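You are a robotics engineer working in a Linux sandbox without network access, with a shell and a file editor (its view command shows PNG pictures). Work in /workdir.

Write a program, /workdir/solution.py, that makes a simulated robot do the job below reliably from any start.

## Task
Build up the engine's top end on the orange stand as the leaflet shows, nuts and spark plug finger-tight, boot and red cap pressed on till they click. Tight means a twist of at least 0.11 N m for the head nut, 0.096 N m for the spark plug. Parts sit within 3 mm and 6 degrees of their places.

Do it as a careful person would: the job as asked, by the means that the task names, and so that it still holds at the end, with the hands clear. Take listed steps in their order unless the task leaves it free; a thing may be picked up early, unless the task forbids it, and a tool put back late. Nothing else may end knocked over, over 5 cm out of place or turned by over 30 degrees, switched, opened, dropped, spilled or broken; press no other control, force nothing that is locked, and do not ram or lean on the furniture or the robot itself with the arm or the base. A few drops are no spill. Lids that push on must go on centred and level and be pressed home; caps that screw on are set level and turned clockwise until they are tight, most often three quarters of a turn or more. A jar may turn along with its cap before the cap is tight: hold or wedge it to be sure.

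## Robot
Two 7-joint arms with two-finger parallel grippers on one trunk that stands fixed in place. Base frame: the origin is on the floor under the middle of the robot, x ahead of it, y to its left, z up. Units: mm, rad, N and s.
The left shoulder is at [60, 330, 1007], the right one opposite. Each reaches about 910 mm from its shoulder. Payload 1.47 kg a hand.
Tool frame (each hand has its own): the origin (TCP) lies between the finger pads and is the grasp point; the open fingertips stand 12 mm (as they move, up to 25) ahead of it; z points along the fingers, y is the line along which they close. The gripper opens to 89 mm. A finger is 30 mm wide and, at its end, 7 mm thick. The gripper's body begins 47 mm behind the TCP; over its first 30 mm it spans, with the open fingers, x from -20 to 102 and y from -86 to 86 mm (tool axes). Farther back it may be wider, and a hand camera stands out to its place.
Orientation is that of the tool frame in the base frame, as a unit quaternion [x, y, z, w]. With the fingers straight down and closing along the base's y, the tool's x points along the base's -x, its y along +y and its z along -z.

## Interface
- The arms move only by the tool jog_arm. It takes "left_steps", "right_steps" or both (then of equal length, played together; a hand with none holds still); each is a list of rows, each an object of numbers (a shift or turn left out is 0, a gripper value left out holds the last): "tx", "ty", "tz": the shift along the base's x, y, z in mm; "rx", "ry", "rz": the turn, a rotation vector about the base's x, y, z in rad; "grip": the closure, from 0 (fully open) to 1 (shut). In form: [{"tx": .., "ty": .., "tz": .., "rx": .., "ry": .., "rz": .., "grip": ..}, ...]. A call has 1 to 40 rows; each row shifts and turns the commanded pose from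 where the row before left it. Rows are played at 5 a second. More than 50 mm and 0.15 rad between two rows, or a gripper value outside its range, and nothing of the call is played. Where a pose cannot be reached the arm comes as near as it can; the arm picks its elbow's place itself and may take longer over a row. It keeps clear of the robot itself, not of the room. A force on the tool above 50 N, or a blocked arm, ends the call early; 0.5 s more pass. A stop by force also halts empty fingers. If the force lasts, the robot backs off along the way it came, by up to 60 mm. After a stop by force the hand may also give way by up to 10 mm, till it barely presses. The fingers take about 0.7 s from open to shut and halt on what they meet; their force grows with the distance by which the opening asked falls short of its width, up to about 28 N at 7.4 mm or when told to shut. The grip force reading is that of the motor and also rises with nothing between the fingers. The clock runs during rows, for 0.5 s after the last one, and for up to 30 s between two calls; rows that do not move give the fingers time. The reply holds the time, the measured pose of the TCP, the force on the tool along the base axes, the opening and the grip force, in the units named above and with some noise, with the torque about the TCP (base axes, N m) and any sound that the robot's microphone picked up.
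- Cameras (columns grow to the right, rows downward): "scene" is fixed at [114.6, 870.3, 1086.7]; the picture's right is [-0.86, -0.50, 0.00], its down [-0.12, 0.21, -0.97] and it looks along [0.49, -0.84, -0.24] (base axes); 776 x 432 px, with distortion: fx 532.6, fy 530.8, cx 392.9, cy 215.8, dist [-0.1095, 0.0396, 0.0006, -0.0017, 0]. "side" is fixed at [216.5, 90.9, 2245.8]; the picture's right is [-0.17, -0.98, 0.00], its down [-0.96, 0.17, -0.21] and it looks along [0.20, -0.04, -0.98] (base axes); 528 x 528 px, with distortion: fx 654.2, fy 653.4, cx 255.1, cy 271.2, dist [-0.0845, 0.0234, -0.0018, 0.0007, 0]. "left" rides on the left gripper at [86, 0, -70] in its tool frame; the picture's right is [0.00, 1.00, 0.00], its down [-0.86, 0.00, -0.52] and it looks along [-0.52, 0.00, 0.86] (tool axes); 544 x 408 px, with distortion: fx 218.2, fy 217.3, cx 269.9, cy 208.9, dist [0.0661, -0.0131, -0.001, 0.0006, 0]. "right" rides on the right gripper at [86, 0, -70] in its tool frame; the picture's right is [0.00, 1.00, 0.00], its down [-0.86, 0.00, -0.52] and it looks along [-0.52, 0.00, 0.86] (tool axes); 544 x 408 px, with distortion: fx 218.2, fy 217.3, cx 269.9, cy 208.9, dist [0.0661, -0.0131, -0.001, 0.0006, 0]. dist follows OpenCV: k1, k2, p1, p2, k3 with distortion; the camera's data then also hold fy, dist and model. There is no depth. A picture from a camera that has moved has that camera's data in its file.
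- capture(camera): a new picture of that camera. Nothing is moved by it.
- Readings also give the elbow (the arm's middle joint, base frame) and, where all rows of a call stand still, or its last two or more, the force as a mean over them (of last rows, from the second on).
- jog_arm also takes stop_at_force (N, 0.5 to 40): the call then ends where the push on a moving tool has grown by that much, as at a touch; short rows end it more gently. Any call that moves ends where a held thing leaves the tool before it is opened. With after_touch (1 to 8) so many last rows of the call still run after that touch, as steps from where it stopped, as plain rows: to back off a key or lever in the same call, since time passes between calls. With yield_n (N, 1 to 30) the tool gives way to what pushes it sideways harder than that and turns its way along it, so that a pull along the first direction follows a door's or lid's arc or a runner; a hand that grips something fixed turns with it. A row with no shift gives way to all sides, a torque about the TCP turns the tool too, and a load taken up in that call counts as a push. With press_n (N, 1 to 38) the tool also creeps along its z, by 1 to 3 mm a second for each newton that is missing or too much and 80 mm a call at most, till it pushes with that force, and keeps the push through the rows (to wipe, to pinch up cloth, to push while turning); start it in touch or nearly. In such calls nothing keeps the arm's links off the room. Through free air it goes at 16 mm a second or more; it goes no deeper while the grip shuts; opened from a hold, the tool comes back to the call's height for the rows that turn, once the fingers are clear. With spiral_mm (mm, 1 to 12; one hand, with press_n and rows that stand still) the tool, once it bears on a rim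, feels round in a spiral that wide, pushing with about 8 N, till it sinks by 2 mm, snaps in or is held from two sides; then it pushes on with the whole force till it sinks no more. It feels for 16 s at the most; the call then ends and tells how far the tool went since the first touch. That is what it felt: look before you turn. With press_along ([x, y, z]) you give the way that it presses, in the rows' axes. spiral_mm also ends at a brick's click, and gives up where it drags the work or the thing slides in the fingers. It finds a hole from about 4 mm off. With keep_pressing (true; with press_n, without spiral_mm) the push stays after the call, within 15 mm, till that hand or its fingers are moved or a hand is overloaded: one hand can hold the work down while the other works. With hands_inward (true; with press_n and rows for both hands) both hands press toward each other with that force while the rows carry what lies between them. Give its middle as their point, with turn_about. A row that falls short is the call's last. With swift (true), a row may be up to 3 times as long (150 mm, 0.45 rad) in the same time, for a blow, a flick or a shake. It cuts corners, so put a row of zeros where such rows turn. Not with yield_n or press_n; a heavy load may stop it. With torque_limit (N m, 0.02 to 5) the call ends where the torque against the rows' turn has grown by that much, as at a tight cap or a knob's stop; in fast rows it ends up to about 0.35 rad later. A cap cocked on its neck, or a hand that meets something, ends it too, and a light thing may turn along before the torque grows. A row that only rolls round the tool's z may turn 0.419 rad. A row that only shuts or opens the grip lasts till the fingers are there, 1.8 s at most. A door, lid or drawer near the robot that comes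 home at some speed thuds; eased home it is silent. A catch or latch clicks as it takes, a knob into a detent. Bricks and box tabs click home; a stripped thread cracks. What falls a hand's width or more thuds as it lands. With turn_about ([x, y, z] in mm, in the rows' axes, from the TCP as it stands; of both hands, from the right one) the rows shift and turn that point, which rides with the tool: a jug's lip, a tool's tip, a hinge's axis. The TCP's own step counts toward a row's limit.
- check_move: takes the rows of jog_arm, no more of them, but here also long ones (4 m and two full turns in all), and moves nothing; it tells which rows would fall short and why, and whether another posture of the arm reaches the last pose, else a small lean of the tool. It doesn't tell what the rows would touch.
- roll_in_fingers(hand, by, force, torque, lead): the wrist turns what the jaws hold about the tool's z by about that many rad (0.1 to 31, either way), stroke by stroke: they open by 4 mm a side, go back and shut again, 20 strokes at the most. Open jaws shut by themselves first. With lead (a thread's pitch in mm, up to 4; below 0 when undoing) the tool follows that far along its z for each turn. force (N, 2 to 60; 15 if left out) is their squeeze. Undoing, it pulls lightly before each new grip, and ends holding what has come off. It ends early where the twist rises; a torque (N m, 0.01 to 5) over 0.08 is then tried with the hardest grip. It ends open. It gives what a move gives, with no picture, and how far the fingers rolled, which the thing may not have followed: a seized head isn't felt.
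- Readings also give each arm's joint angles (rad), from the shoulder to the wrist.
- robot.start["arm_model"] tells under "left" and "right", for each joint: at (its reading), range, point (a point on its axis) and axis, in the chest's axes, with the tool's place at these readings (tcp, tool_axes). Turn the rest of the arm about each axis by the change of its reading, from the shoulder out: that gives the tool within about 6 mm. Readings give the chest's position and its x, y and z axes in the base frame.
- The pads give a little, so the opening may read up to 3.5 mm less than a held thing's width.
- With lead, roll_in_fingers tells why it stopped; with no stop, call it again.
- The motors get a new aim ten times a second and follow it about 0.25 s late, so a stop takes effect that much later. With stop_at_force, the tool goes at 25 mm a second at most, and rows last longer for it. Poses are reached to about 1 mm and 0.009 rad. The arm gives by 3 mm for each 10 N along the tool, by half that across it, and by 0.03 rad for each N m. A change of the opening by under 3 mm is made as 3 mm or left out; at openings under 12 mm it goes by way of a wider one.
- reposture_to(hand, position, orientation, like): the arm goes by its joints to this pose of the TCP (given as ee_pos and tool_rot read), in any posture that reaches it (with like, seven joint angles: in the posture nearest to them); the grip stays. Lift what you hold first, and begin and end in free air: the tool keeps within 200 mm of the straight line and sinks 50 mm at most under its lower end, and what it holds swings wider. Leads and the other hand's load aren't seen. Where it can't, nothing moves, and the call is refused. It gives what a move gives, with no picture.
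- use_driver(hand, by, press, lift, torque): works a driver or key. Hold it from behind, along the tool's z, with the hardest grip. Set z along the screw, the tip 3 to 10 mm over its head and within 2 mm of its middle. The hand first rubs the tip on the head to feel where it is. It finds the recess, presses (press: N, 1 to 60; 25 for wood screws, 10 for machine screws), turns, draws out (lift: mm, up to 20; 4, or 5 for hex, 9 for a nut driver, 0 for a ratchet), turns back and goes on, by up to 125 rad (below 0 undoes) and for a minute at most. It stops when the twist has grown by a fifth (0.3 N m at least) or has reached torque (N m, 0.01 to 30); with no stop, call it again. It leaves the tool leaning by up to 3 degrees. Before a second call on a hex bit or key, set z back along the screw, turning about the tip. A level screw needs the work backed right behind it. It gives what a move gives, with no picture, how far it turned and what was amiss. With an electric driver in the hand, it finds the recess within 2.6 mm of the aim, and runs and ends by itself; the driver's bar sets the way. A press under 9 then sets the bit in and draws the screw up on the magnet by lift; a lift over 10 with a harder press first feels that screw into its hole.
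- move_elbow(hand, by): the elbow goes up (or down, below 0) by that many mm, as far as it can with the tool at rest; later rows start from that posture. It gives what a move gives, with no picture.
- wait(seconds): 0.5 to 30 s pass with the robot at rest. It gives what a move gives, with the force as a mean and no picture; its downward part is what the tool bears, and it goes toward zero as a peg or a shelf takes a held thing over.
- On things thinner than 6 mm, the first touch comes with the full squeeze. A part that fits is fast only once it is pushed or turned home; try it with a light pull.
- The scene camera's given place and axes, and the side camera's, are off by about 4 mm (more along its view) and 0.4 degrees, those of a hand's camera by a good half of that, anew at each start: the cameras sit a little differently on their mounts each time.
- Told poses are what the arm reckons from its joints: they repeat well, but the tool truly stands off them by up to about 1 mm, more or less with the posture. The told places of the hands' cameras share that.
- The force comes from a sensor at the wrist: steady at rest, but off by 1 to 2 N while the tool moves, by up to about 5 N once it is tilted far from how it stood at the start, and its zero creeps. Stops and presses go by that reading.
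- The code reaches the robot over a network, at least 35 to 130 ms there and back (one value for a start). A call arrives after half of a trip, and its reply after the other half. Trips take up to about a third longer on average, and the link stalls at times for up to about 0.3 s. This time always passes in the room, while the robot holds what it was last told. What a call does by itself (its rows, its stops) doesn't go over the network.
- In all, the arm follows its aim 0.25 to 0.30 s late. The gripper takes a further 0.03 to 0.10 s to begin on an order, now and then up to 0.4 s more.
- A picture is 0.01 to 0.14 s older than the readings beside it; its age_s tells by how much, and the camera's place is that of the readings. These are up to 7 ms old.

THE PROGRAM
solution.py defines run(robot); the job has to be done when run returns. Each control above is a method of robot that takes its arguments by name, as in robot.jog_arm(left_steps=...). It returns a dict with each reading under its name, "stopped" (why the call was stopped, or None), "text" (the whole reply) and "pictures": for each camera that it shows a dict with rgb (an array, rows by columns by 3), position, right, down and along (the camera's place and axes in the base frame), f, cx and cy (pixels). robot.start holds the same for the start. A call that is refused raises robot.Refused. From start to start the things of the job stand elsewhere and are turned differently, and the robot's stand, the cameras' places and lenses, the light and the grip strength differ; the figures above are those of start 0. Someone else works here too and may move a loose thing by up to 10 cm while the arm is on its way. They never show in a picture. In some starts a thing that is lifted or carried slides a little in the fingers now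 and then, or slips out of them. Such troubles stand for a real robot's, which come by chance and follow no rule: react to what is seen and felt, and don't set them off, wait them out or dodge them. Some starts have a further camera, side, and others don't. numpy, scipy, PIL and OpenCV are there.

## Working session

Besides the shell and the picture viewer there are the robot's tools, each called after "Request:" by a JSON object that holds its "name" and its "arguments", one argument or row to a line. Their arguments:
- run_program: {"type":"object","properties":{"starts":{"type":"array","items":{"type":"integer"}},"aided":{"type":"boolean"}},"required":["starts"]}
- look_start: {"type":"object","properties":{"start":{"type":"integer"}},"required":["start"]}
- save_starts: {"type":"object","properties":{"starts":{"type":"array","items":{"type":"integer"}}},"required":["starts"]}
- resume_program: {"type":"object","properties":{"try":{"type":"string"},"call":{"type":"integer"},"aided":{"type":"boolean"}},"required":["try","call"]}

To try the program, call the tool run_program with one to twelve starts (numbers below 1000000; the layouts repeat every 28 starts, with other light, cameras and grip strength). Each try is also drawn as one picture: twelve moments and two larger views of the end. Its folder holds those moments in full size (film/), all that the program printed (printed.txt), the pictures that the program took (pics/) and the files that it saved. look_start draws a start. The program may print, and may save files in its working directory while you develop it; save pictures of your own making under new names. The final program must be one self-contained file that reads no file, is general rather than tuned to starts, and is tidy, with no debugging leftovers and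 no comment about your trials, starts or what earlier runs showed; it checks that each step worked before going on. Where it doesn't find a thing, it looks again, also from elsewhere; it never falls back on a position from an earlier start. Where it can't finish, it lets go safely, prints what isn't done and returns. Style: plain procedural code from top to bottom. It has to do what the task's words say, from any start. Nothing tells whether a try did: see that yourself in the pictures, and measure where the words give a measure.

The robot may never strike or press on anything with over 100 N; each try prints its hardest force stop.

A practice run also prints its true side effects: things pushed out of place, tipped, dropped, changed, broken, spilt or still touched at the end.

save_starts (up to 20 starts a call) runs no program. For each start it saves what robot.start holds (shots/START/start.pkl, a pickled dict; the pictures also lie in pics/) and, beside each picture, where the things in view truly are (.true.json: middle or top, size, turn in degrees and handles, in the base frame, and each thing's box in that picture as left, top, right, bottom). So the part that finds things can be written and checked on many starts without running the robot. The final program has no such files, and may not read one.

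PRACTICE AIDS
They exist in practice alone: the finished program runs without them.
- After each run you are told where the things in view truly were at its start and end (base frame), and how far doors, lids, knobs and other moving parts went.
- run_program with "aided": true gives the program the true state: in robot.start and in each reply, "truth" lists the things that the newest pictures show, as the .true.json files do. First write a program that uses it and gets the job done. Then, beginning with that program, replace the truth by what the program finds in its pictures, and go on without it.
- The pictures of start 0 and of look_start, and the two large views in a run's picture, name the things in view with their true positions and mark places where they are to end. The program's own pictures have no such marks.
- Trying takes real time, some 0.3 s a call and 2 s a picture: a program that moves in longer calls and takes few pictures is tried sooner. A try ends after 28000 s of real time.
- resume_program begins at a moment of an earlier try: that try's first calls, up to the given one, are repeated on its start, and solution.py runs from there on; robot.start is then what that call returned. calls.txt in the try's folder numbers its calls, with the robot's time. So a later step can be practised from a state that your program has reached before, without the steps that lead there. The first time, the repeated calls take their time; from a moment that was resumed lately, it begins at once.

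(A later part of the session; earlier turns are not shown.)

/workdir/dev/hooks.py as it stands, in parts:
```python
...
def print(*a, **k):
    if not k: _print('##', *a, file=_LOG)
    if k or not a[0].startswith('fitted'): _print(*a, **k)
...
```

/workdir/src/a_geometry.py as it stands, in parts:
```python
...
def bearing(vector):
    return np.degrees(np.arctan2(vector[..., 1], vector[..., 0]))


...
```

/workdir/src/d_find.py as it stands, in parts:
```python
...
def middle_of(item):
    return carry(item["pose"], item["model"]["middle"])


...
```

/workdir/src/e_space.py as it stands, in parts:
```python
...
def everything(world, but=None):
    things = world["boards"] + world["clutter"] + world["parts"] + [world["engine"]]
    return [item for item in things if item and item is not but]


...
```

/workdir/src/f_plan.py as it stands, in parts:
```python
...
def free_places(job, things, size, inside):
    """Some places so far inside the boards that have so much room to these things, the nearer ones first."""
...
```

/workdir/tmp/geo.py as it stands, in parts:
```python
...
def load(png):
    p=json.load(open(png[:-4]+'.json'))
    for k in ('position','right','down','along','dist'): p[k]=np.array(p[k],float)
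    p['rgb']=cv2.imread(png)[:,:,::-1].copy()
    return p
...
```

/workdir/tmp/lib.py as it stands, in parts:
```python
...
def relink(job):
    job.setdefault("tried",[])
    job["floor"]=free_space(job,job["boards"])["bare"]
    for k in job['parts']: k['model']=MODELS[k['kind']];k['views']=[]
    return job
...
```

```bash
cd /workdir/tmp; W=200 ./lg 038_start145 "STEP 1[0-2] " | head -120; cat ../runs/038_start145/printed.txt 2>/dev/null| head -50; ls ../runs | tail -15
```

```text
 STEP 10 washer t 393.0 real 797
 plan washer None
 plan washer None
#57 again washer 0.92 [704.7 -261.9 757.8] az3.9 tilt0.0 d [-0.8 -0.8 0.1]
#58 again washer 0.90 [704.8 -262. 757.8] az4.2 tilt0.0 d [0.1 -0.1 -0.]
#59 load 0.77/0.77/0.78 d [-0.3 -0. -0.3] a0.1 [693.4 137.7 915.]
 lower to 932.4 slip
 .425 r j9 [695.1 137.2 931.7] ln30 tw28 F [-1.5, 0.0, 1.3] Mz -0.06 op 16.9 @9: FORCE
 lowered True
#60 seen washer ['0.69/1.00', '0.63/1.00'] [-0.5 1.4 0.4] az0.0 tilt0.5
## fitted: washer
 STEP 11 washer t 427.1 real 854
#61 again washer 0.88 [704.5 -201.7 757.8] az-4.3 tilt0.0 d [-0.8 -0.8 0.2]
#62 again washer 0.86 [704.3 -201.5 757.8] az4.9 tilt0.0 d [-0.2 0.2 -0.]
#63 load 0.61/0.62/0.36 d [-0.3 -0.2 -0.2] a0.1 [636.5 68.1 915.3]
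 lower to 928.2 slip
 .448 r j10 [633.8 55.7 925.8] ln0 tw46 F [-0.1, -0.3, 0.4] Mz 0.01 op 16.9 
 lowered True
#64 seen washer ['0.29/1.00', '0.28/1.00'] [-0.7 0.1 0.5] az-0.2 tilt0.7
## fitted: washer
 STEP 12 washer t 450.2 real 899
 plan washer None
 MAKE_ROOM
 SET_ASIDE
 plan washer None
 plan washer None
 plan washer None
 plan washer None
 LAY_DOWN
 .474 r j6 [669.4 -173. 774.1] ln0 tw0 F [-0.1, 0.1, 0.4] Mz 0.01 op 16.9 @6: FORCE
 plan washer None
 MAKE_ROOM
 SET_ASIDE
 plan washer None
 plan washer None
 plan washer None
 plan washer None
 .490 r j7 [669.2 -171.5 773.5] ln0 tw-4 F [-0.4, 0.0, 0.4] Mz 0.01 op 31.0 @7: FORCE
 LAY_DOWN
 .503 r j6 [670.2 -172.2 774.] ln0 tw1 F [-0.1, 0.1, 0.7] Mz 0.0 op 16.9 @6: FORCE
 plan washer None
 MAKE_ROOM
 SET_ASIDE
 plan washer None
 plan washer None
 plan washer None
 plan washer None
 .515 r j7 [669.9 -173. 773.7] ln0 tw16 F [-0.7, 0.6, 0.5] Mz 0.0 op 30.2 @7: FORCE
 LAY_DOWN
 .524 r j6 [621.4 -296.1 774.] ln0 tw-4 F [0.0, 0.0, 0.3] Mz 0.01 op 16.9 @6: FORCE
 plan washer None
 MAKE_ROOM
 SET_ASIDE
 plan washer None
 plan washer None
 plan washer None
 plan washer None
 .540 r j7 [620.2 -296.9 773.8] ln0 tw-3 F [-0.7, 0.7, 0.9] Mz 0.01 op 31.0 @7: FORCE
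 LAY_DOWN
 .549 r j6 [620.9 -295.9 773.9] ln0 tw-3 F [-0.1, 0.1, 0.2] Mz 0.0 op 16.9 @6: FORCE
 plan washer None
 MAKE_ROOM
 SET_ASIDE
 plan washer None
 plan washer None
 plan washer None
 plan washer None
 .562 r j7 [621.2 -295.8 773.6] ln0 tw-27 F [-0.4, 0.1, 0.5] Mz 0.02 op 31.0 @7: FORCE
 LAY_DOWN
 .572 r j6 [621.1 -296.8 774.1] ln0 tw-4 F [0.0, 0.6, 0.2] Mz 0.01 op 16.9 @6: FORCE
 plan washer None
 MAKE_ROOM
 SET_ASIDE
 plan washer None
 plan washer None
 plan washer None
 plan washer None
 .586 r j7 [619.7 -297.5 773.8] ln0 tw10 F [-0.6, 0.3, 0.6] Mz 0.01 op 30.2 @7: FORCE
 LAY_DOWN
 .595 r j6 [669.2 -172.3 773.9] ln0 tw1 F [-0.1, 0.2, 0.1] Mz 0.0 op 16.6 @6: FORCE
 plan washer None
 MAKE_ROOM
 SET_ASIDE
 plan washer None
 plan washer None
 plan washer None
 plan washer None
 .609 r j7 [668.5 -172.3 773.6] ln0 tw34 F [-0.5, 0.1, -0.1] Mz 0.01 op 30.2 @7: FORCE
 LAY_DOWN
 plan washer None
 MAKE_ROOM
 SET_ASIDE
 plan washer None
 plan washer None
 plan washer None
 plan washer None
 .634 r j7 [669.5 -171.6 773.7] ln0 tw-23 F [-0.4, -0.1, 0.9] Mz 0.01 op 30.2 @7: FORCE
 LAY_DOWN
 plan washer None
 MAKE_ROOM
 SET_ASIDE
 plan washer None
 plan washer None
 plan washer None
 plan washer None
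 .658 r j7 [669.9 -171. 773.6] ln0 tw-47 F [-0.5, 0.5, 0.3] Mz 0.01 op 31.0 @7: FORCE
 LAY_DOWN
 .667 r j6 [621.1 -295.5 774.] ln0 tw-3 F [-0.4, 0.6, 0.1] Mz 0.0 op 16.9 @6: FORCE
 search {}
 plan washer None
 MAKE_ROOM
 SET_ASIDE
 plan washer None
 plan washer None
 plan washer None
 plan washer None
 .720 r j7 [620.1 -295.3 773.7] ln0 tw58 F [-0.3, 0.4, 0.4] Mz 0.0 op 30.2 @7: FORCE
 LAY_DOWN
 .730 r j6 [621.6 -296.8 774.1] ln0 tw-4 F [-0.2, 0.3, 0.4] Mz 0.02 op 16.9 @6: FORCE
 plan washer None
the washer slipped out of the fingers; trying again
the fingers didn't get hold of the washer; trying again
the fingers didn't get hold of the washer; trying again
the fingers didn't get hold of the washer; trying again
the washer can't be taken as it lies; trying again
stopped: the washer couldn't be fitted
not done: washer, nut, nut, nut, nut, plug, boot
035_start135
036_start127
037_start127
038_start136
038_start137
038_start138
038_start139
038_start140
038_start141
038_start142
038_start143
038_start144
038_start145
038_start146
038_start147
```

```bash
cd /workdir/tmp; W=200 ./lg 038_start145 | head -30; W=200 ./lg 038_start145 "STEP 9 " "STEP 10 "; cat lib.py | head -80; ls ../runs/038_start145 | head -20; cat ../dev/hooks.py | head -150
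```

```text
 SURVEY [684.8 92.4 739.8] az93.9 tilt0.0 61.6
 SET_ASIDE
 plan nut None
 SLIDE_STAND
 STEP 0 cap t 94.2 real 205
#14 again cap 0.96 [724.3 365.4 755.5] az-3.4 tilt0.0 d [0.3 0.4 -0.2]
#15 again cap 0.95 [724.5 364.9 755.5] az-2.6 tilt0.0 d [0.2 -0.5 -0.]
#16 load 0.37/0.72/0.72 d [0.3 0.1 -1.7] a5.3 [737.4 108.5 831.5]
#17 load 0.79/0.80/0.80 d [0.2 0. 0.2] a0.3 [735.9 108.8 829.8]
 engine 0.00 0.00 [663.5 102. 739.8] az95.2 tilt0.0 raw [663.5 102. 739.8] az95.2 tilt0.0
 lower to 830.7
 .116 l j4 [743.9 109.2 833.5] ln13 tw23 F [0.7, 0.1, 1.6] Mz 0.0 op 31.0 
 .124 l j3 [745.4 109.3 830.8] ln10 tw23 F [0.7, 0.1, 0.8] Mz -0.02 op 31.0 went [1.5, 0.2, -2.1] | heard: snap | @3: SANK
 lowered True
#18 seen cap ['0.97/1.00', '0.97/1.00'] [-0.4 -0.1 1.] az-0.1 tilt1.4
## fitted: cap
 STEP 1 dowel t 126.0 real 267
#19 again dowel 0.55 [607.4 351.4 756.8] az-2.1 tilt0.0 d [0.5 -0.5 -0.5]
#20 again dowel 0.54 [607.4 351.4 756.8] az0.3 tilt0.0 d [0. 0. -0.]
#21 load 0.35/0.44/0.25 d [-0.2 -0. -0.1] a0.1 [693.1 137.1 923.2]
 lower to 833.1 drop 29.7
 .148 l j19 [692.8 145.8 913.2] ln0 tw-69 F [1.4, -1.0, -1.1] Mz 0.01 op 11.9 @8: FORCE
 .151 l j13 [692.6 145.8 892.4] ln0 tw-69 F [1.0, -1.3, -1.2] Mz 0.0 op 11.9 @8: FORCE
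 .152 l j8 [692.7 146.1 880.9] ln0 tw-69 F [0.8, -1.1, -1.1] Mz 0.0 op 11.9 @5: FORCE
 .154 l j5 [692.7 145.8 872.3] ln0 tw-69 F [1.0, -0.7, -0.7] Mz -0.01 op 11.9 @5: FORCE
 .155 l j3 [692.7 145.9 863.3] ln0 tw-69 F [1.9, -2.2, -1.1] Mz 0.01 op 11.9 
 lowered True
#22 seen dowel ['0.75/0.95', '0.78/0.90'] [0. 0. 0.] az0.0 tilt0.0
## fitted: dowel
 STEP 2 dowel t 157.7 real 324
 STEP 9 washer t 361.5 real 746
#53 again washer 0.95 [705. -81.3 757.8] az-2.6 tilt0.0 d [0. -0.1 -0.4]
#54 again washer 0.93 [704.6 -81.6 757.8] az-10.3 tilt0.0 d [-0.4 -0.3 -0.]
#55 load 0.73/0.73/0.73 d [0.2 -0. 0.2] a0.3 [631.6 131.3 917.4]
 lower to 931.2 slip
 .391 l j8 [631.8 126.5 929.2] ln15 tw-50 F [0.6, 0.0, -0.8] Mz -0.06 op 16.9 
 lowered True
#56 seen washer ['0.26/0.94', '0.26/0.89'] [-0.1 0.7 -0.4] az-0.0 tilt0.3
## fitted: washer
 STEP 10 washer t 393.0 real 797
import sys,glob,json,pickle,time
sys.path.insert(0,'/workdir/tmp')
for _f in sorted(glob.glob('/workdir/src/[a-z]_*.py')): exec(compile(open(_f).read(),_f,'exec'))
import geo,truth as TR
np.set_printoptions(precision=2,suppress=True,linewidth=200)
def toolpose(st,h): return frame(st[h+'_ee_pos'],Rotation.from_quat(st[h+'_tool_rot']).as_matrix())
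def survey_views(s,pat='runs/012_start%d/pics/0*%s.png'):
    st=geo.start(s);V=[]
    for h in HANDS:
        P=[geo.load(f) for f in sorted(glob.glob('/workdir/'+pat%(s,h)))]
        told=np.linalg.inv(toolpose(st,h))@told_eye(st['pictures'][h])
        m=true_mount(P,told,88.8);cast=np.median([colour_cast(p['rgb']) for p in P[1:]],0)
        for p in P[1:]:
            tool=told_eye(p)@np.linalg.inv(told)
            v=make_view(p,tool@m,cast,[thing('hand',tool,model(finger_solids(88.8)))]);v['rgb']=p['rgb'];v['fix']=np.linalg.inv(told)@m;V.append(v)
    return V
def draw(view,items,scale=1,box=None,others=()):
    im=view['rgb'][:,:,::-1];o=np.zeros(2)
    if box is not None:
        c,r=box;im=cv2.getRectSubPix(np.ascontiguousarray(im),(2*r+1,2*r+1),(float(c[0]),float(c[1])));o=np.array(c)-r
    im=cv2.resize(im,None,fx=scale,fy=scale,interpolation=cv2.INTER_CUBIC);im=(255*(im/255.)**.8).astype(np.uint8)
    for it in items:
        if not it['model']['edges']: 
            for b in it['model']['solids']: cv2.polylines(im,[cv2.convexHull(((pixels(view,carry(it['pose'],b['corners']))-o+.5)*scale-.5).round().astype(np.int32))],True,(255,255,0),1)
            continue
        p=edge_points(view,it['model'],it['pose'],others)[0]
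        for u in (pixels(view,carry(it['pose'],p))-o+.5)*scale-.5: cv2.circle(im,tuple(u.round().astype(int).tolist()),1 if scale>2.5 else 0,(255,0,255),-1)
    return im
def closeup(view,it,half,out=260,others=()):
    m=middle_of(it);r=int(half*218/np.linalg.norm(m-view['eye'][:3,3]))
    im=draw(view,[it],out/(2*r+1),(pixels(view,m[None])[0],r),others);return cv2.resize(im,(out,out))
def sheet(ims,cols,f='/workdir/tmp/a.png'):
    ims=list(ims)
    while len(ims)%cols: ims.append(ims[0]*0)
    cv2.imwrite(f,np.vstack([np.hstack(ims[i:i+cols]) for i in range(0,len(ims),cols)]))
NAMES={'barrel':'cylinder barrel','head':'cylinder head','base gasket':'base gasket','head gasket':'head gasket','nut':'head nut','washer':'copper washer','dowel':'hollow dowel','plug':'spark plug','boot':'plug boot','cap':'filler cap'}
def views_from(s,files):
    st=geo.start(s%28 if s<28 else s%28);M={};V=[]
    for h in HANDS:
        P=[geo.load(f) for f in sorted(glob.glob('/workdir/runs/012_start%d/pics/0*%s.png'%(s,h)))]
        told=np.linalg.inv(toolpose(st,h))@told_eye(st['pictures'][h]);M[h]=told,true_mount(P,told,88.8),np.median([colour_cast(p['rgb']) for p in P[1:]],0)
    for f in files:
        p=geo.load(f);told,m,cast=M['left' if 'left' in f.split('/')[-1] else 'right'];tool=told_eye(p)@np.linalg.inv(told)
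        v=make_view(p,tool@m,cast,[thing('hand',tool,model(finger_solids(88.8)))]);v['rgb']=p['rgb'];v['f']=f;V.append(v)
    return V
def loadlook(f):
    d=pickle.load(open(f,'rb'));d['shot']['picture']['rgb']=cv2.imdecode(d['shot']['picture']['rgb'],1);return d
def lookview(d,job=None):
    v=view_of(job or d['job'],d['shot']);v['rgb']=d['shot']['picture']['rgb'];return v
def relink(job):
    job.setdefault("tried",[])
    job["floor"]=free_space(job,job["boards"])["bare"]
    for k in job['parts']: k['model']=MODELS[k['kind']];k['views']=[]
    return job
def worldof(s):
    f=[f for f in sorted(glob.glob('/workdir/runs/0*_start*/world.pkl')) if int(f.split('start')[1].split('/')[0])%28==s][-1]
    return relink(pickle.load(open(f,'rb'))),f[:-9]
def compare(s,job):
    T=TR.things(s);e,a=TR.engine(s);p=job['engine']['pose'];L=['%d E%s a%.1f'%(s,(p[:3,3]-np.r_[e,740]).round(1),wrapped(bearing(p[:3,0])-np.degrees(a)))]
    for it in job['parts']:
        k=it['kind'];m=middle_of(it)+(it['pose'][:3,0]*6 if k=='barrel' else 0);c=[t for t in T if t['name']==NAMES.get(k,k)];t=min(c,key=lambda t:np.linalg.norm(t['centre']-m)) if c else None
        tilt=np.degrees(np.arccos(it['pose'][2,2]));x=''
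        if t and np.linalg.norm(m-t['centre'])<15:
            d=m-t['centre'];da=wrapped(bearing(it['pose'][:3,2])-t['yaw']+90) if k=='nut' else wrapped(bearing(it['pose'][:3,0])-t['yaw'])
            da={'barrel':da,'nut':da,'head':wrapped(2*da)/2}.get(k,wrapped(4*da)/4 if 'gask' in k else 0)
            if np.abs(d).max()>2.5: x+=' d%s'%d.round()
            if abs(tilt-t['tilt'])>6: x+=' t%d/%d'%(tilt,t['tilt'])
            if abs(da)>5: x+=' a%d'%da
        elif k in('dowel','washer','barrel','head','base gasket','head gasket'): x+=' FALSE%s'%m.round()
        elif k in('plug','boot','nut') and abs(tilt-90)>12: x+=' t%d'%tilt
        if x or it['score']<.4: L.append('%s %d%s'%(k,100*it['score'],x))
    L+=['%s%s'%(c['kind'],(c['model']['corners'].min(0)[:2]-e).round()) for c in job['clutter'] if c['kind']=='leaflet']+['boards %d'%len(job['boards'])]+['LACK '+k for k in WANTED if lacking(job,k)]
    print(' | '.join(L))
calls.txt
film
film.png
log.txt
look001.pkl
look002.pkl
look003.pkl
look004.pkl
look005.pkl
look006.pkl
look007.pkl
look008.pkl
look009.pkl
look010.pkl
look011.pkl
look012.pkl
look013.pkl
look014.pkl
look015.pkl
look016.pkl

# ======== DEV ========
import pickle as _pk, time as _time, traceback as _tb
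np.set_printoptions(precision=1, suppress=True, linewidth=220)
_LOG = open('log.txt', 'a', buffering=1); _S = {'n': 0, 'depth': 0, 'looks': 0, 'truth': {}, 'T0': _time.time()}
_NAMES = {'barrel': 'cylinder barrel', 'head': 'cylinder head', 'nut': 'head nut', 'washer': 'copper washer', 'dowel': 'hollow dowel', 'plug': 'spark plug', 'boot': 'plug boot', 'cap': 'filler cap', 'engine': 'crankcase'}
def _log(*a): print(' ' * _S['depth'], *a, file=_LOG)
_print = print
def print(*a, **k):
    if not k: _print('##', *a, file=_LOG)
    if k or not a[0].startswith('fitted'): _print(*a, **k)
def _slim(x):
    if isinstance(x, dict): return {k: _slim(v) for k, v in x.items() if k not in ('robot', 'pictures', 'views', 'arm_model', 'shades')} if 'solids' not in x else x
    if isinstance(x, list): return [_slim(v) for v in x]
    return x
def _true(kind, place):
    c = [t for t in _S['truth'].get('now', []) if t['name'] == _NAMES.get(kind, kind)]
    if not c: return ''
    t = min(c, key=lambda t: np.linalg.norm(t['centre'] - place)); return 'T%s y%d t%d' % (np.array(t['centre']), t['yaw'], t['tilt'])
def _pose(p): return '%s az%.1f tilt%.1f' % (p[:3, 3], bearing(p[:3, 2] if abs(p[2, 2]) < .8 else p[:3, 0]), np.degrees(np.arccos(np.clip(p[2, 2], -1, 1))))
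_call = call
def call(job, control, **a):
    r = _call(job, control, **a); _S['job'] = job
    if 'truth' in r: _S['truth']['now'] = r['truth']
    h = a.get('hand') or a.get('camera') or ('left' if 'left_steps' in a else 'right'); n = job['now']
    if control != 'capture':
        x = ' | '.join(l for l in r['text'].split('\n') if not l.startswith(('left_', 'right_', 'time', 'chest', 'left joints', 'right joints', 'truth'))).split('; the commanded')[0]
        p = tool_pose(job, h)
        _log('.%.0f %s %s%d' % (n['time'], h[0], control[0], len(a.get(h + '_steps', ''))), p[:3, 3], 'ln%.0f tw%.0f' % (np.degrees(np.arccos(np.clip(-p[2, 2], -1, 1))), twist(job['shoulders'][h], p)), 'F', n[h + '_ft_force'], 'Mz', n[h + '_moment'][2], 'op', n[h + '_opening'], 'J', np.array(n[h + '_joint angles'][4:]), x.replace('the force on the tool changed by as much as was asked', 'FORCE')[:200])
    return r
_snapshot = snapshot
def snapshot(job, hand):
    s = _snapshot(job, hand); _S['looks'] += 1
    st = _tb.extract_stack(); why = [f.name for f in st if f.name in ('sweep', 'find_stand', 'look_again', 'line_up', 'check_seat', 'slide_stand', 'screw_down')]
    pic = dict(s['picture'], rgb=cv2.imencode('.png', s['picture']['rgb'])[1])
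    _pk.dump(dict(shot=dict(s, picture=pic), job=_slim(job), why=why, truth=_S['truth'].get('now'), item=_slim(_S.get('item'))), open('look%03d.pkl' % _S['looks'], 'wb'))
    _log('look', _S['looks'], why[-1:])
    return s
def _wrap(name, before=None, after=None):
    f = globals()[name]
    def g(*a, **k):
        if before: before(*a, **k)
        _S['depth'] += 1
        try: r = f(*a, **k)
        finally: _S['depth'] -= 1
        if after: after(r, *a, **k)
        return r
    globals()[name] = g
_fit = fit
def fit(*a, **k):
    r = _fit(*a, **k); _S.setdefault('fits', []).append(r); del _S['fits'][:-4]; return r
def _parts(job):
    for it in job['parts']: _log('  ', it['kind'], '%.2f' % it['score'], middle_of(it), _pose(it['pose']).split('] ')[1])
_wrap('survey', None, lambda r, job: (_log('SURVEY', _pose(job['engine']['pose']), job['now']['time']), _parts(job), _pk.dump(_slim(job), open('world.pkl', 'wb'))))
_wrap('search', lambda job, v=(): _log('search', {k: lacking(job, k) for k in WANTED if lacking(job, k)}))
_wrap('do_step', lambda job, t: (_log('STEP', len(STEPS) - len(job['to do']), t['kind'], 't', job['now']['time'], 'real %.0f' % (_time.time() - _S['T0'])), _pk.dump(_slim(job), open('step%02d.pkl' % (len(STEPS) - len(job['to do'])), 'wb'))))
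_wrap('look_again', lambda job, h, it: (_S.update(item=it), _S.update(was=middle_of(it))), lambda r, job, h, it: _log('again', it['kind'], '%.2f' % it['score'], middle_of(it), _pose(it['pose']).split('] ')[1], 'd', middle_of(it) - _S['was'], _true(it['kind'], middle_of(it))))
_wrap('best_plan', None, lambda r, job, it, *a: _log('plan', it['kind'], r and '%s c%.1f %s op%.0f w%.0f' % (r['hand'], r['cost'], r['pose'][:3, 3], r['opening'], r['width'])))
_wrap('sight_load', lambda job, v: _S.update(was=job['load']['pose']), lambda r, job, v: _log('load', '/'.join('%.2f' % f[1] for f in _S['fits'][-3:]), 'd', carry(job['load']['pose'], job['load']['model']['middle']) - carry(_S['was'], job['load']['model']['middle']), 'a%.1f' % apart(job['load']['pose'][:3, :3], _S['was'][:3, :3]), carry(tool_pose(job, job['load']['hand']) @ job['load']['pose'], job['load']['model']['middle']), _true(job['load']['kind'], tool_pose(job, job['load']['hand'])[:3, 3])))
_wrap('sight_engine', None, lambda r, job, *a: _log('engine %.2f %.2f' % _S['fits'][-1][1:], _pose(job['engine']['pose']), 'raw', _pose(_S['fits'][-1][0])))
_wrap('seen_at', None, lambda r, job, k, seat, v: _log('seen', k, ['%.2f/%.2f' % f[1:] for f in _S['fits'][-2:]], r and '%s %s' % ((r['pose'] - seat)[:3, 3], _pose(r['pose']).split('] ')[1]), _true(k, (job['engine']['pose'] @ seat)[:3, 3])))
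_wrap('lower', lambda job, t, z, d: _log('lower to %.1f drop %.1f' % (z, d)), lambda r, *a: _log('lowered', r))
_wrap('slip_on', lambda job, z, d: _log('lower to %.1f slip' % z), lambda r, *a: _log('lowered', r))
_wrap('push_on', lambda job, t, z: _log('lower to %.1f' % z), lambda r, *a: _log('lowered', r))
_wrap('falls_short', None, lambda r, job, h, p: r and _log('SHORT', job['robot'].check_move(**{h + '_steps': rows_along(p, 3.0)[:40]})['text'][:230], _pose(p[-1])))
_wrap('feel_board', None, lambda r, job: _log('board error %.1f' % r, job['bench']))
_wrap('stroke', None, lambda r, *a: _log('stroke', r and np.array(r) * [1, 100]))
for _n in ('untangle', 'make_room', 'set_aside', 'slide_stand', 'screw_down', 'lay_down', 'press_home', 'drag', 'rub_home', 'unhook'): _wrap(_n, lambda *a, _n=_n: _log(_n.upper()))
```

```bash
cd /workdir/src; cat g_motion.py; cat c_models.py
```

```text
# ---------------------------------------------------------------- moving the arms

def call(job, control, **arguments):
    """Uses one of the robot's controls and keeps its readings."""
    reply = getattr(job["robot"], control)(**arguments)
    job["now"].update(reply)
    job["clicked"] |= "heard: snap" in reply["text"]
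    return reply


def tool_pose(job, hand):
    return frame(job["now"][hand + "_ee_pos"], Rotation.from_quat(job["now"][hand + "_tool_rot"]).as_matrix())


def height_of(job, hand):
    return job["now"][hand + "_ee_pos"][2]


def opening_of(job, hand):
    return job["now"][hand + "_opening"]


def row(shift=(0, 0, 0), spin=(0, 0, 0)):
    return dict(zip(("tx", "ty", "tz", "rx", "ry", "rz"), map(float, np.r_[shift, spin])))


def closure(opening):
    return {"grip": float(np.clip(1 - opening / OPEN, 0, 1))}


def rows_along(poses, pace=1.0):
    """Even rows that lead through the poses; at pace 1 they are nearly as long as rows may be."""
    poses = np.array(poses)
    turns = Rotation.from_matrix(poses[:, :3, :3])
    effort = np.maximum(np.linalg.norm(np.diff(poses[:, :3, 3], axis=0), axis=1) / 45,
                        (turns[1:] * turns[:-1].inv()).magnitude() / 0.14)
    done = np.r_[0, np.cumsum(effort / pace + 1e-6)]
    marks = np.linspace(0, done[-1], int(np.ceil(done[-1])) + 1)
    places = np.array([np.interp(marks, done, poses[:, axis, 3]) for axis in range(3)]).T
    turns = Slerp(done, turns)(marks)
    return [row(*change) for change in zip(np.diff(places, axis=0), (turns[1:] * turns[:-1].inv()).as_rotvec())]


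def play(job, hand, rows, **options):
    """Plays rows and tells why they were stopped, if they were. A load that left the fingers ends the try."""
    for start in range(0, len(rows), 40):
        stopped = call(job, "jog_arm", **{hand + "_steps": rows[start:start + 40]}, **options)["stopped"]
        load = job["load"]
        if load and load["hand"] == hand and opening_of(job, hand) < load["asked"] + 2.5:
            job["load"] = None
            raise Missed(f"the {load['kind']} slipped out of the fingers")
        if stopped:
            return stopped
    return None


def move(job, hand, goal, pace=1.0, **options):
    return play(job, hand, rows_along([tool_pose(job, hand), goal], pace), **options)


def settle(job, hand, goal, within=0.5, weights=(1, 1, 0.3)):
    """Goes straight to a near pose and corrects until it is there."""
    for _ in range(4):
        now = tool_pose(job, hand)
        if np.linalg.norm((goal - now)[:3, 3] * weights) < within and apart(goal[:3, :3], now[:3, :3]) < 0.8:
            return
        move(job, hand, goal, 0.5)
    if np.linalg.norm((goal - tool_pose(job, hand))[:3, 3]) > 3:
        raise Missed("the arm fell short of its pose")


def feel_down(job, hand, by, force, way=UP):
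    """Lowers the tool gently and tells whether it touched something. An early touch must be felt twice."""
    end = tool_pose(job, hand)[:3, 3] @ way - by
    for _ in range(3):
        count = max(int(np.ceil(by / 4)), 1)
        if not play(job, hand, [row(-way * by / count)] * count, stop_at_force=force):
            return False
        before, by = by, tool_pose(job, hand)[:3, 3] @ way - end
        if by < 6 or before - by < 1.5:
            break
    return True


def moving_points(job, hand, opening):
    """Points on the hand, while its fingers go to an opening, and on its load."""
    narrow, wide = sorted(max(round(value), 4) for value in (opening, opening_of(job, hand)))
    points = list(hand_points(wide, narrow))
    if job["load"] and job["load"]["hand"] == hand:
        points.append(carry(job["load"]["pose"], surface(job["load"]["model"]["solids"], 8)))
    return np.vstack(points).astype(np.float32)


def clear_over(job, hand, pose, opening, by):
    """The pose, raised as far as it takes to be so much over all things, and drawn in to be in reach."""
    space, shoulder = free_space(job, everything(job)), job["shoulders"][hand]
    pose = shifted(pose, UP * max(by - gaps(space, "wide", pose[None], moving_points(job, hand, opening))[0], 0))
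    return shifted(pose, unit((shoulder - pose[:3, 3]) * LEVEL) * max(5 - spare_reach(shoulder, pose), 0))


def falls_short(job, hand, poses):
    text = job["robot"].check_move(**{hand + "_steps": rows_along(poses, 3.0)[:40]})["text"]
    return "would fall short" in text


def go(job, hand, goal, opening=None, onward=()):
    """Goes to a pose by a free way, with the fingers at an opening when it comes down.

    False if it can't, or if it couldn't go on from there to the onward poses.
    """
    start, shoulder, space = tool_pose(job, hand), job["shoulders"][hand], free_space(job, everything(job))
    points = moving_points(job, hand, opening or opening_of(job, hand))
    ways = [(route(space, shoulder, start, goal, points, pull), pull) for pull in (0, 70, 140)]
    for way, _ in sorted(ways, key=lambda option: option[0][:, 2, 3].max() + option[1] / 2):
        if falls_short(job, hand, [start, *way, goal, *onward]):
            continue
        rows = rows_along([start, way[0]], 0.8) + [row()] + rows_along(way) + [row()] + rows_along([way[-1], goal], 0.6)
        if opening:
            rows[len(rows) // 3].update(closure(opening))
        if play(job, hand, rows):
            raise Missed("the arm was stopped on its way")
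        return np.linalg.norm((goal - tool_pose(job, hand))[:3, 3]) < 8
    return False


def home(job, hand):
    """A pose in free air in front of a hand's shoulder."""
    shoulder = job["shoulders"][hand]
    return frame(shoulder + [330, np.sign(shoulder[1]) * 70, 20], DOWN)


def untangle(job, hand):
    """Brings an arm home by its joints, into the posture that it has at the start but with the wrist unrolled."""
    pose = tool_pose(job, hand)
    inward = unit((job["shoulders"][hand] - pose[:3, 3]) * LEVEL)
    move(job, hand, clear_over(job, hand, shifted(pose, 20 * UP), opening_of(job, hand), 70), 0.6)
    go(job, hand, frame(home(job, hand)[:3, 3] - 100 * inward, pose[:3, :3]))
    like = list(job["robot"].start[hand + "_joint angles"][:6]) + [0.0]
    with contextlib.suppress(job["robot"].Refused):
        call(job, "reposture_to", hand=hand, position=home(job, hand)[:3, 3].tolist(), like=like,
             orientation=Rotation.from_matrix(DOWN).as_quat().tolist())


def travel(job, hand, goal, opening=None, onward=()):
    """Goes to a pose, after the other hand has gone out of the way."""
    other = HANDS[hand == HANDS[0]]
    if np.linalg.norm((home(job, other) - tool_pose(job, other))[:3, 3]) > 40:
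        park(job, other)
    if not go(job, hand, goal, opening, onward):
        untangle(job, hand)
        if not go(job, hand, goal, opening, onward):
            job["banned"][hand].append(goal)
            raise Missed("a pose is out of the arm's reach")


def park(job, hand):
    if not go(job, hand, home(job, hand)) or job["now"][hand + "_joint angles"][5] < 0.3:
        untangle(job, hand)
# ---------------------------------------------------------------- models
# A part's own frame: the origin is the middle of its underside as it is fitted, z is up.

STUDS = [(32, -32), (-32, 32), (32, 32), (-32, -32)]  # the first two take the dowels
BOARD = 9.0         # heights over the bench
PLATE = 12.0
DECK = 76.0
STUD_TOP = 167.0
NECK_TOP = 75.0
NECK = (0, -73)
GASKET = 1.4        # thicknesses
BARREL = 60.0
HEAD_PLATE = 14.0
HEAD = 25.5


def model(solids, edges=(), marks=()):
    corners = np.vstack([body["corners"] for body in solids])
    middle = np.array([0, 0, (corners[:, 2].min() + corners[:, 2].max()) / 2])
    return {"solids": solids, "edges": list(edges), "marks": list(marks), "middle": middle, "corners": corners}


def face_mark(points, shade, side=1):
    """Points of a level face that show a shade to a camera which sees that face."""
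    return {"points": points, "normals": np.tile(UP * side, (len(points), 1)), "shade": shade, "upper": False}


def side_mark(radius, heights, shade):
    """Points round a shiny cylinder; only those on its upper side show the shade."""
    points = np.vstack([circle(radius, z, sides=12) for z in heights])
    return {"points": points, "normals": unit(points * [1, 1, 0]), "shade": shade, "upper": True}


def sideways(radius, x0, x1, z):
    """A cylinder along x."""
    return solid(*[circle(radius, x, sides=16)[:, [2, 0, 1]] + [0, 0, z] for x in (x0, x1)])


def engine_model():
    studs = [solid(circle(3.8, DECK, x, y, 12), circle(3.8, STUD_TOP - 4.5, x, y, 12), circle(3, STUD_TOP, x, y, 12))
             for x, y in STUDS]
    solids = [block(-75, 75, -92, 62, 0, PLATE), block(-43, 43, -43, 43, PLATE, DECK, 8), post(23.5, DECK, 117),
              block(-24, 24, -92, -42, PLATE, 63), post(13, 63, NECK_TOP, *NECK),
              sideways(30, -54, 54, 42), sideways(6, -68, 68, 42)] + studs
    return model(solids, [rim(oblong(-43, 43, -43, 43, DECK, 8), "any")] + [outline(stud, "any") for stud in studs])


def gasket_model(shade):
    holes = [circle(26.5, GASKET)] + [circle(6.5, GASKET, x, y) for x, y in STUDS]
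    return model([block(-43, 43, -43, 43, 0, GASKET, 10)],
                 [rim(oblong(-43, 43, -43, 43, GASKET, 10), shade, GASKET)]
                 + [rim(hole, shade, GASKET, hole=True) for hole in holes])


def barrel_model():
    port = sideways(13, 40, 58, 30)
    port_top = np.array([[x, y, 30 + np.sqrt(169 - y * y)] for x in (52, 54, 56) for y in (-8, -4, 0, 4, 8)])
    holes = [circle(23.75, BARREL)] + [circle(radius, BARREL, *stud)
                                       for radius, stud in zip((6.2, 6.2, 4.5, 4.5), STUDS)]
    edges = [rim(oblong(-43.2, 43.2, -43.2, 43.2, BARREL, 10), "light")]
    return model([block(-43, 43, -43, 43, 0, BARREL, 10), block(-46, 46, -46, 46, 8, 53, 12), port],
                 edges + [rim(hole, "light", hole=True) for hole in holes], [face_mark(port_top, "grey")])


def head_model():
    plate = block(-47.7, 47.7, -47.7, 47.7, 0, HEAD_PLATE, 15)
    fins = [(x, 46.5, HEAD) for x in (-19, -9.5, 0, 9.5, 19)] + [(x, 17, HEAD - 2) for x in (-38, -28.3, 28.3, 38)]
    solids = [plate, post(13, HEAD_PLATE, HEAD)] + [block(x - 1.2, x + 1.2, -y, y, HEAD_PLATE, z) for x, y, z in fins]
    holes = [circle(5.2, HEAD)] + [circle(4.5, HEAD_PLATE, x, y) for x, y in STUDS]
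    edges = [outline(plate, "any")] + [rim(hole, "light", hole=True) for hole in holes]
    edges += [rim(oblong(x - 1.2, x + 1.2, -y, y, z), "light") for x, y, z in fins if abs(x) > 15]
    return model(solids, edges, [face_mark(circle(9, HEAD), "grey")])


def round_model(profile, shade):
    """A convex turned part, from the radius, height and number of sides at each step of its profile."""
    body = solid(*[circle(radius, z, sides=sides) for radius, z, sides in profile])
    return model([body], [outline(body, shade)])


def dowel_model():
    body = post(5.8, 0, 16)
    marks = [side_mark(5.8, (4, 8, 12), "bright grey")]
    for z, side in ((0, -1), (16, 1)):
        marks += [face_mark(circle(5.3, z, sides=12), "bright grey", side),
                  face_mark(circle(1.5, z, sides=12), "black", side)]
    return model([body], [outline(body, "any"), rim(circle(4, 16), "light", hole=True), rim(circle(4, 0), "light")],
                 marks)


def washer_model():
    return model([post(8.5, 0, 2)], [rim(circle(8.5, 2), "warm", 2), rim(circle(4.5, 2), "warm", hole=True)])


def plug_model():
    thread, ceramic, terminal = post(5, 0, 12), post(5.3, 28, 51), post(1.9, 51, 59.5)
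    return model([thread, post(6.5, 12, 17.5), post(9.2, 17.5, 28, sides=6), ceramic, terminal],
                 [outline(body, "any") for body in (thread, ceramic, terminal)],
                 [side_mark(5.3, (33, 40, 47), "bright grey"), side_mark(5, (3, 8), "grey")])


def board_model(side, holders):
    """A parts board with two rails toward one side and its white holders (x, y, radius, height)."""
    rails = [block(x - 3, x + 3, 76 * side - 39, 76 * side + 39, BOARD, BOARD + 8) for x in (41, 109)]
    posts = [post(radius, BOARD, BOARD + height, x, y, 12) for x, y, radius, height in holders]
    tops = np.array([[x, y, BOARD + height] for x, y, radius, height in holders if radius < 4])
    return model([block(-150, 150, -150, 150, 0, BOARD)] + rails + posts,
                 [rim(oblong(-150, 150, -150, 150, BOARD), "wood", BOARD)] + [outline(body, "grey") for body in posts],
                 [face_mark(tops, "white")])


BOARDS = [board_model(1, [(-45, y, 3.3, 5) for y in (80, 20, -40, -100)] + [(-108, -90, 9.5, 13)]),
          board_model(-1, [(x, y, radius, height) for y in (100, 40, -20, -80)
                           for x, radius, height in ((-100, 3.3, 5), (-35, 6.5, 8), (-35, 3.3, 12))])]

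MODELS = {
    "engine": engine_model(),
    "barrel": barrel_model(),
    "head": head_model(),
    "base gasket": gasket_model("green"),
    "head gasket": gasket_model("warm"),
    "cap": round_model([(15.4, 0, 24), (15.4, 13.5, 24)], "warm"),
    "boot": round_model([(9.75, 0, 24), (9.75, 37, 24), (5.5, 44, 24)], "black"),
    "nut": round_model([(7.5, 0, 6), (7.5, 23, 6), (5, 26, 12), (2.5, 27.5, 12)], "yellow"),
    "plug": plug_model(),
    "washer": washer_model(),
    "dowel": dowel_model(),
}


def fingertip(opening):
    """How far ahead of the TCP the fingertips stand."""
    return 12 + 55 * (np.sqrt(1 - ((opening / 2 - 8.98) / 55) ** 2) - 0.7644)


def finger_solids(opening, closed=None):
    """Both fingers at an opening, or the room they sweep as they close from there."""
    closed = closed or opening
    inner, half, tip = closed / 2, opening / 2, fingertip(closed)
    solids = [block(-15, 15, inner, half + 7.2, tip - 40, tip),
              block(-15, 15, inner, half + 13, tip - 40, tip - 9),
              solid(oblong(-15, 15, half, half + 20, tip - 38), oblong(-15, 15, 15, half + 40, tip - 60),
                    oblong(-15, 15, 15, half + 40, tip - 78))]
    return solids + [solid(body["corners"] * [1, -1, 1]) for body in solids]


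HAND_SOLIDS = [block(-20, 20, -50, 50, -83, -47), block(-30, 30, -50, 50, -140, -86), post(46, -300, -135, sides=12),
               block(-56, -28, -25, 25, -127, -86), block(66, 106, -20, 20, -92, -50),
               solid(oblong(70, 95, -8, 8, -80), oblong(25, 45, -8, 8, -130))]
```

```bash
cd /workdir/tmp; cat > t145.py <<'E'
from lib import *
job=relink(pickle.load(open('../runs/038_start145/step12.pkl','rb')))
print(job['engine']['pose'][:3,3], [ (b['pose'][:3,3],bearing(b['pose'][:3,0])) for b in job['boards']])
for it in job['parts']: print(it['kind'],middle_of(it))
task=job['to do'][0];print((job['engine']['pose']@task['seat'])[:3,3])
print(free_places(job,everything(job),14.5,30))
for n in (9,10,11):
    j=pickle.load(open('../runs/038_start145/step%02d.pkl'%n,'rb'));print(n,(j['engine']['pose']@j['to do'][0]['seat'])[:3,3])
E
OMP_NUM_THREADS=1 python t145.py; cp ../runs/038_start145/film.png a.png; python -c "
import cv2;im=cv2.imread('a.png');print(im.shape)"; ls ../runs/038_start145/film
```

```text
[664.93 101.66 739.76] [(array([739.07, 343.25, 739.76]), np.float64(0.05947811469561648)), (array([ 740.06, -181.43,  739.76]), np.float64(0.18043893164868813))]
boot [728.82 211.07 758.74]
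nut [ 670.18 -281.98  755.52]
nut [760.51 -24.69 751.87]
nut [ 665.43 -317.14  755.99]
nut [ 582.03 -215.21  748.78]
plug [603.71 257.72 757.6 ]
washer [ 705.21 -140.99  758.13]
[699.86  72.89 892.56]
[array([619.  , 411.  , 748.76]), array([ 621.  , -296.  ,  748.76]), array([620.  , 325.  , 748.76]), array([ 670.  , -172.  ,  748.76]), array([649.  , 463.  , 748.76]), array([ 669.  , -111.  ,  748.76])]
9 [630.65 131.65 892.56]
10 [694.01 137.31 892.56]
11 [636.38  67.57 892.56]
(1000, 1280, 3)
00_0s.png
01_35s.png
02_88s.png
03_131s.png
04_189s.png
05_262s.png
06_327s.png
07_455s.png
08_625s.png
09_774s.png
10_906s.png
11_1020s.png
```

View /workdir/runs/038_start145/film.png

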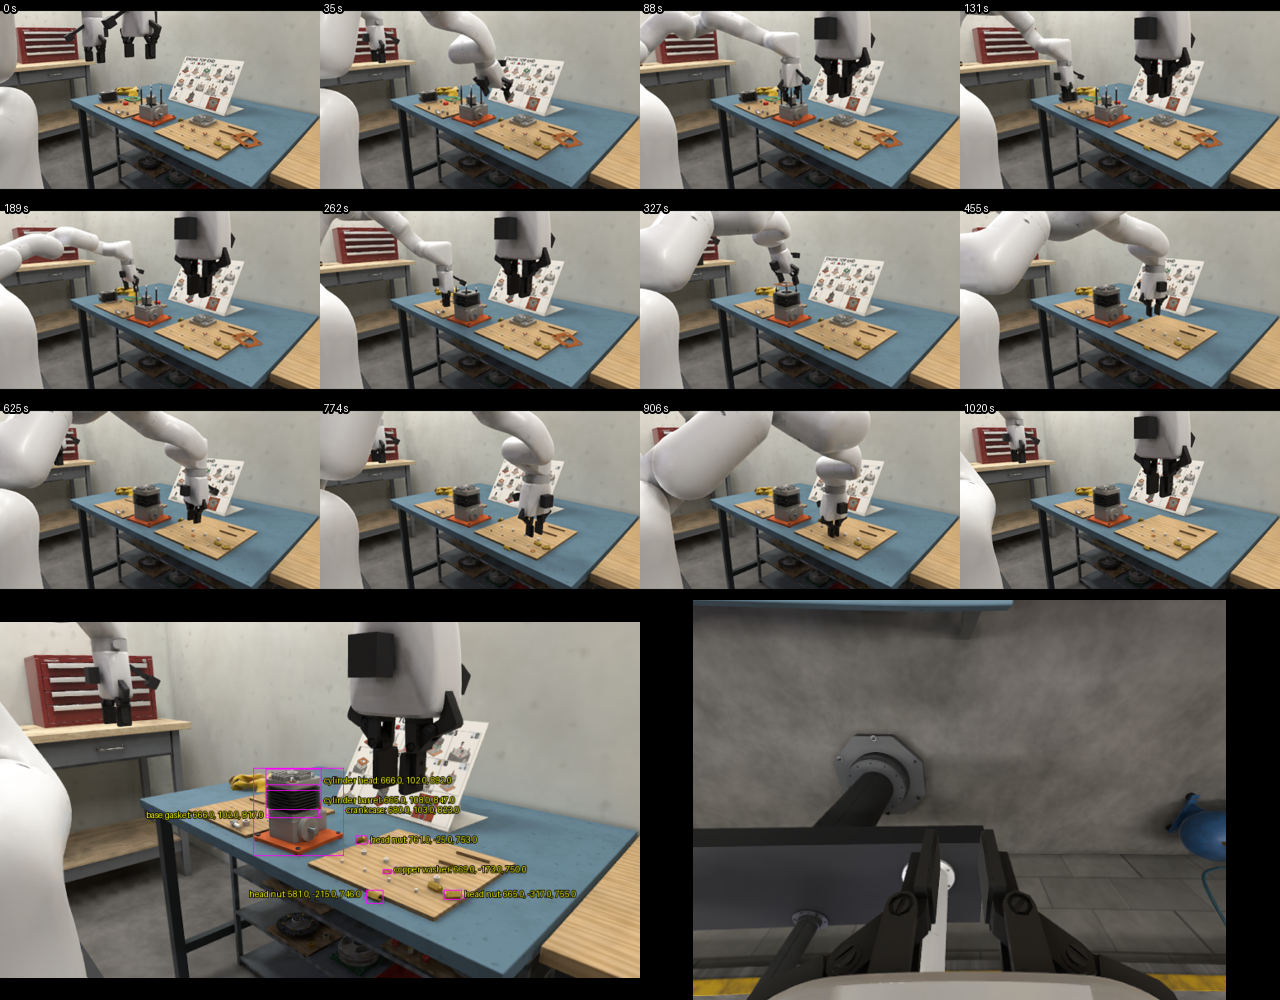

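```bash
cd /workdir/runs; cat */printed.txt | grep -o "the [a-z ]* slipped out of the fingers[a-z ]*" | sort | uniq -c | sort -rn; echo; for d in $(ls -d 0[2-3]*); do if [ -f $d/step09.pkl ]; then echo -n "$d "; fi; done; echo; grep -l "stopped" */printed.txt | while read f; do echo "$f: $(grep -v fitted: $f | tail -4 | cut -c1-70 | tr '\n' '|')"; done | tail -25
```

```text
     10 the washer slipped out of the fingers
      9 the nut slipped out of the fingers
      7 the dowel slipped out of the fingers
      4 the barrel slipped out of the fingers
      3 the head gasket slipped out of the fingers
      2 the head gasket slipped out of the fingers over its place
      1 the washer slipped out of the fingers over its place
      1 the plug slipped out of the fingers
      1 the head slipped out of the fingers
      1 the dowel slipped out of the fingers over its place
      1 the base gasket slipped out of the fingers

023_start31 023_start33 023_start38 023_start50 023_start53 024_start55 024_start57 024_start59 024_start61 024_start67 024_start82 027_start112 027_start113 027_start114 027_start115 027_start116 027_start118 027_start119 027_start120 027_start121 027_start122 033_start124 033_start125 033_start127 033_start128 033_start129 033_start130 033_start131 033_start132 033_start133 033_start134 033_start135 038_start136 038_start137 038_start138 038_start139 038_start140 038_start141 038_start142 038_start143 038_start145 038_start146 038_start147 
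020_start27/printed.txt: stopped: survey only|not done: cap, dowel, dowel, base gasket, barrel, dowel, dowel, head g|
022_start34/printed.txt: the head slipped out of the fingers; trying again|stopped: no head can be found|not done: head, plug, boot|
023_start31/printed.txt: the nut can't be taken as it lies; trying again|the nut can't be taken as it lies; trying again|stopped: the nut couldn't be fitted|not done: nut, plug, boot|
023_start33/printed.txt: the washer can't be put down as it is held; trying again|stopped: the washer couldn't be fitted|not done: washer, washer, washer, washer, nut, nut, nut, nut, plug, bo|the hands can't be taken clear: the washer can't be put down as it is |
023_start38/printed.txt: the washer can't be put down as it is held; trying again|stopped: the washer couldn't be fitted|not done: washer, washer, washer, nut, nut, nut, nut, plug, boot|the hands can't be taken clear: the washer can't be put down as it is |
023_start39/printed.txt: the fingers met something beside the base gasket; trying again|the dowel isn't where it was seen; trying again|stopped: the engine's stand can't be found|not done: head, washer, washer, washer, washer, nut, nut, nut, nut, pl|
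023_start45/printed.txt: the head gasket can't be taken as it lies; trying again|the head gasket can't be taken as it lies; trying again|stopped: the head gasket couldn't be fitted|not done: head gasket, head, washer, washer, washer, washer, nut, nut,|
023_start54/printed.txt: the fingers didn't get hold of the plug; trying again|the dowel isn't where it was seen; trying again|stopped: no dowel can be found|not done: dowel, head gasket, head, washer, washer, washer, washer, nu|
024_start51/printed.txt: the base gasket isn't seen in its place; trying again|the base gasket isn't where it was seen; trying again|stopped: no base gasket can be found|not done: base gasket, barrel, dowel, dowel, head gasket, head, washer|
024_start61/printed.txt: the arm fell short of its pose; trying again|the nut can't be taken as it lies; trying again|stopped: the nut couldn't be fitted|not done: nut, plug, boot|
024_start66/printed.txt: the base gasket slipped out of the fingers; trying again|stopped: no base gasket can be found|not done: base gasket, barrel, dowel, dowel, head gasket, head, washer|
027_start119/printed.txt: the washer can't be taken as it lies; trying again|the washer can't be taken as it lies; trying again|stopped: the washer couldn't be fitted|not done: washer, nut, nut, nut, nut, plug, boot|
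027_start122/printed.txt: the fingers didn't get hold of the washer; trying again|the washer can't be taken as it lies; trying again|stopped: the washer couldn't be fitted|not done: washer, nut, nut, nut, nut, plug, boot|
031_start113/printed.txt: T right slide 9 press 1.0 seq (12,): dz 0.3 Fz 2.5 op 16.5 -> 16.5 OK|T right slide 0 press 1.0 seq (12,): dz 0.6 Fz 3.4 op 16.5 -> 16.5 OK|stopped: test|not done: cap, dowel, dowel, base gasket, barrel, dowel, dowel, head g|
031_start114/printed.txt: T right slide 0 press 1.0 seq (12,): dz 0.2 Fz 3.1 op 16.3 -> 16.3 OK|T right slide 0 press 2.5 seq (21, 13.5): dz 0.2 Fz 6.9 op 16.8 -> 16.|stopped: test|not done: cap, dowel, dowel, base gasket, barrel, dowel, dowel, head g|
031_start116/printed.txt: T right slide 0 press 2.5 seq (12,): dz 0.6 Fz 7.1 op 16.5 -> 16.5 OK|T right slide 9 press 2.5 seq (21, 17.5, 12): dz -0.1 Fz 6.4 op 16.8 -|stopped: test|not done: cap, dowel, dowel, base gasket, barrel, dowel, dowel, head g|
031_start119/printed.txt: T right slide 0 press 1.0 seq (12,): dz 0.4 Fz 4.0 op 16.4 -> 16.4 OK|T right slide 0 press 2.5 seq (21, 13.5): dz 0.4 Fz 5.3 op 16.8 -> 16.|stopped: test|not done: cap, dowel, dowel, base gasket, barrel, dowel, dowel, head g|
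032_start113/printed.txt: stopped: test|not done: cap, dowel, dowel, base gasket, barrel, dowel, dowel, head g|
032_start114/printed.txt: stopped: test|not done: cap, dowel, dowel, base gasket, barrel, dowel, dowel, head g|
032_start116/printed.txt: stopped: test|not done: cap, dowel, dowel, base gasket, barrel, dowel, dowel, head g|
032_start119/printed.txt: stopped: test|not done: cap, dowel, dowel, base gasket, barrel, dowel, dowel, head g|
033_start126/printed.txt: the fingers met something beside the dowel; trying again|the fingers met something beside the dowel; trying again|stopped: the dowel couldn't be fitted|not done: dowel, dowel, head gasket, head, washer, washer, washer, was|
033_start127/printed.txt: stopped: it found no way there; nothing moved|not done: boot|
038_start144/printed.txt: the head doesn't go into its place; trying again|the head isn't seen in its place; trying again|stopped: no head can be found|not done: head, washer, washer, washer, washer, nut, nut, nut, nut, pl|
038_start145/printed.txt: the fingers didn't get hold of the washer; trying again|the washer can't be taken as it lies; trying again|stopped: the washer couldn't be fitted|not done: washer, nut, nut, nut, nut, plug, boot|
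```

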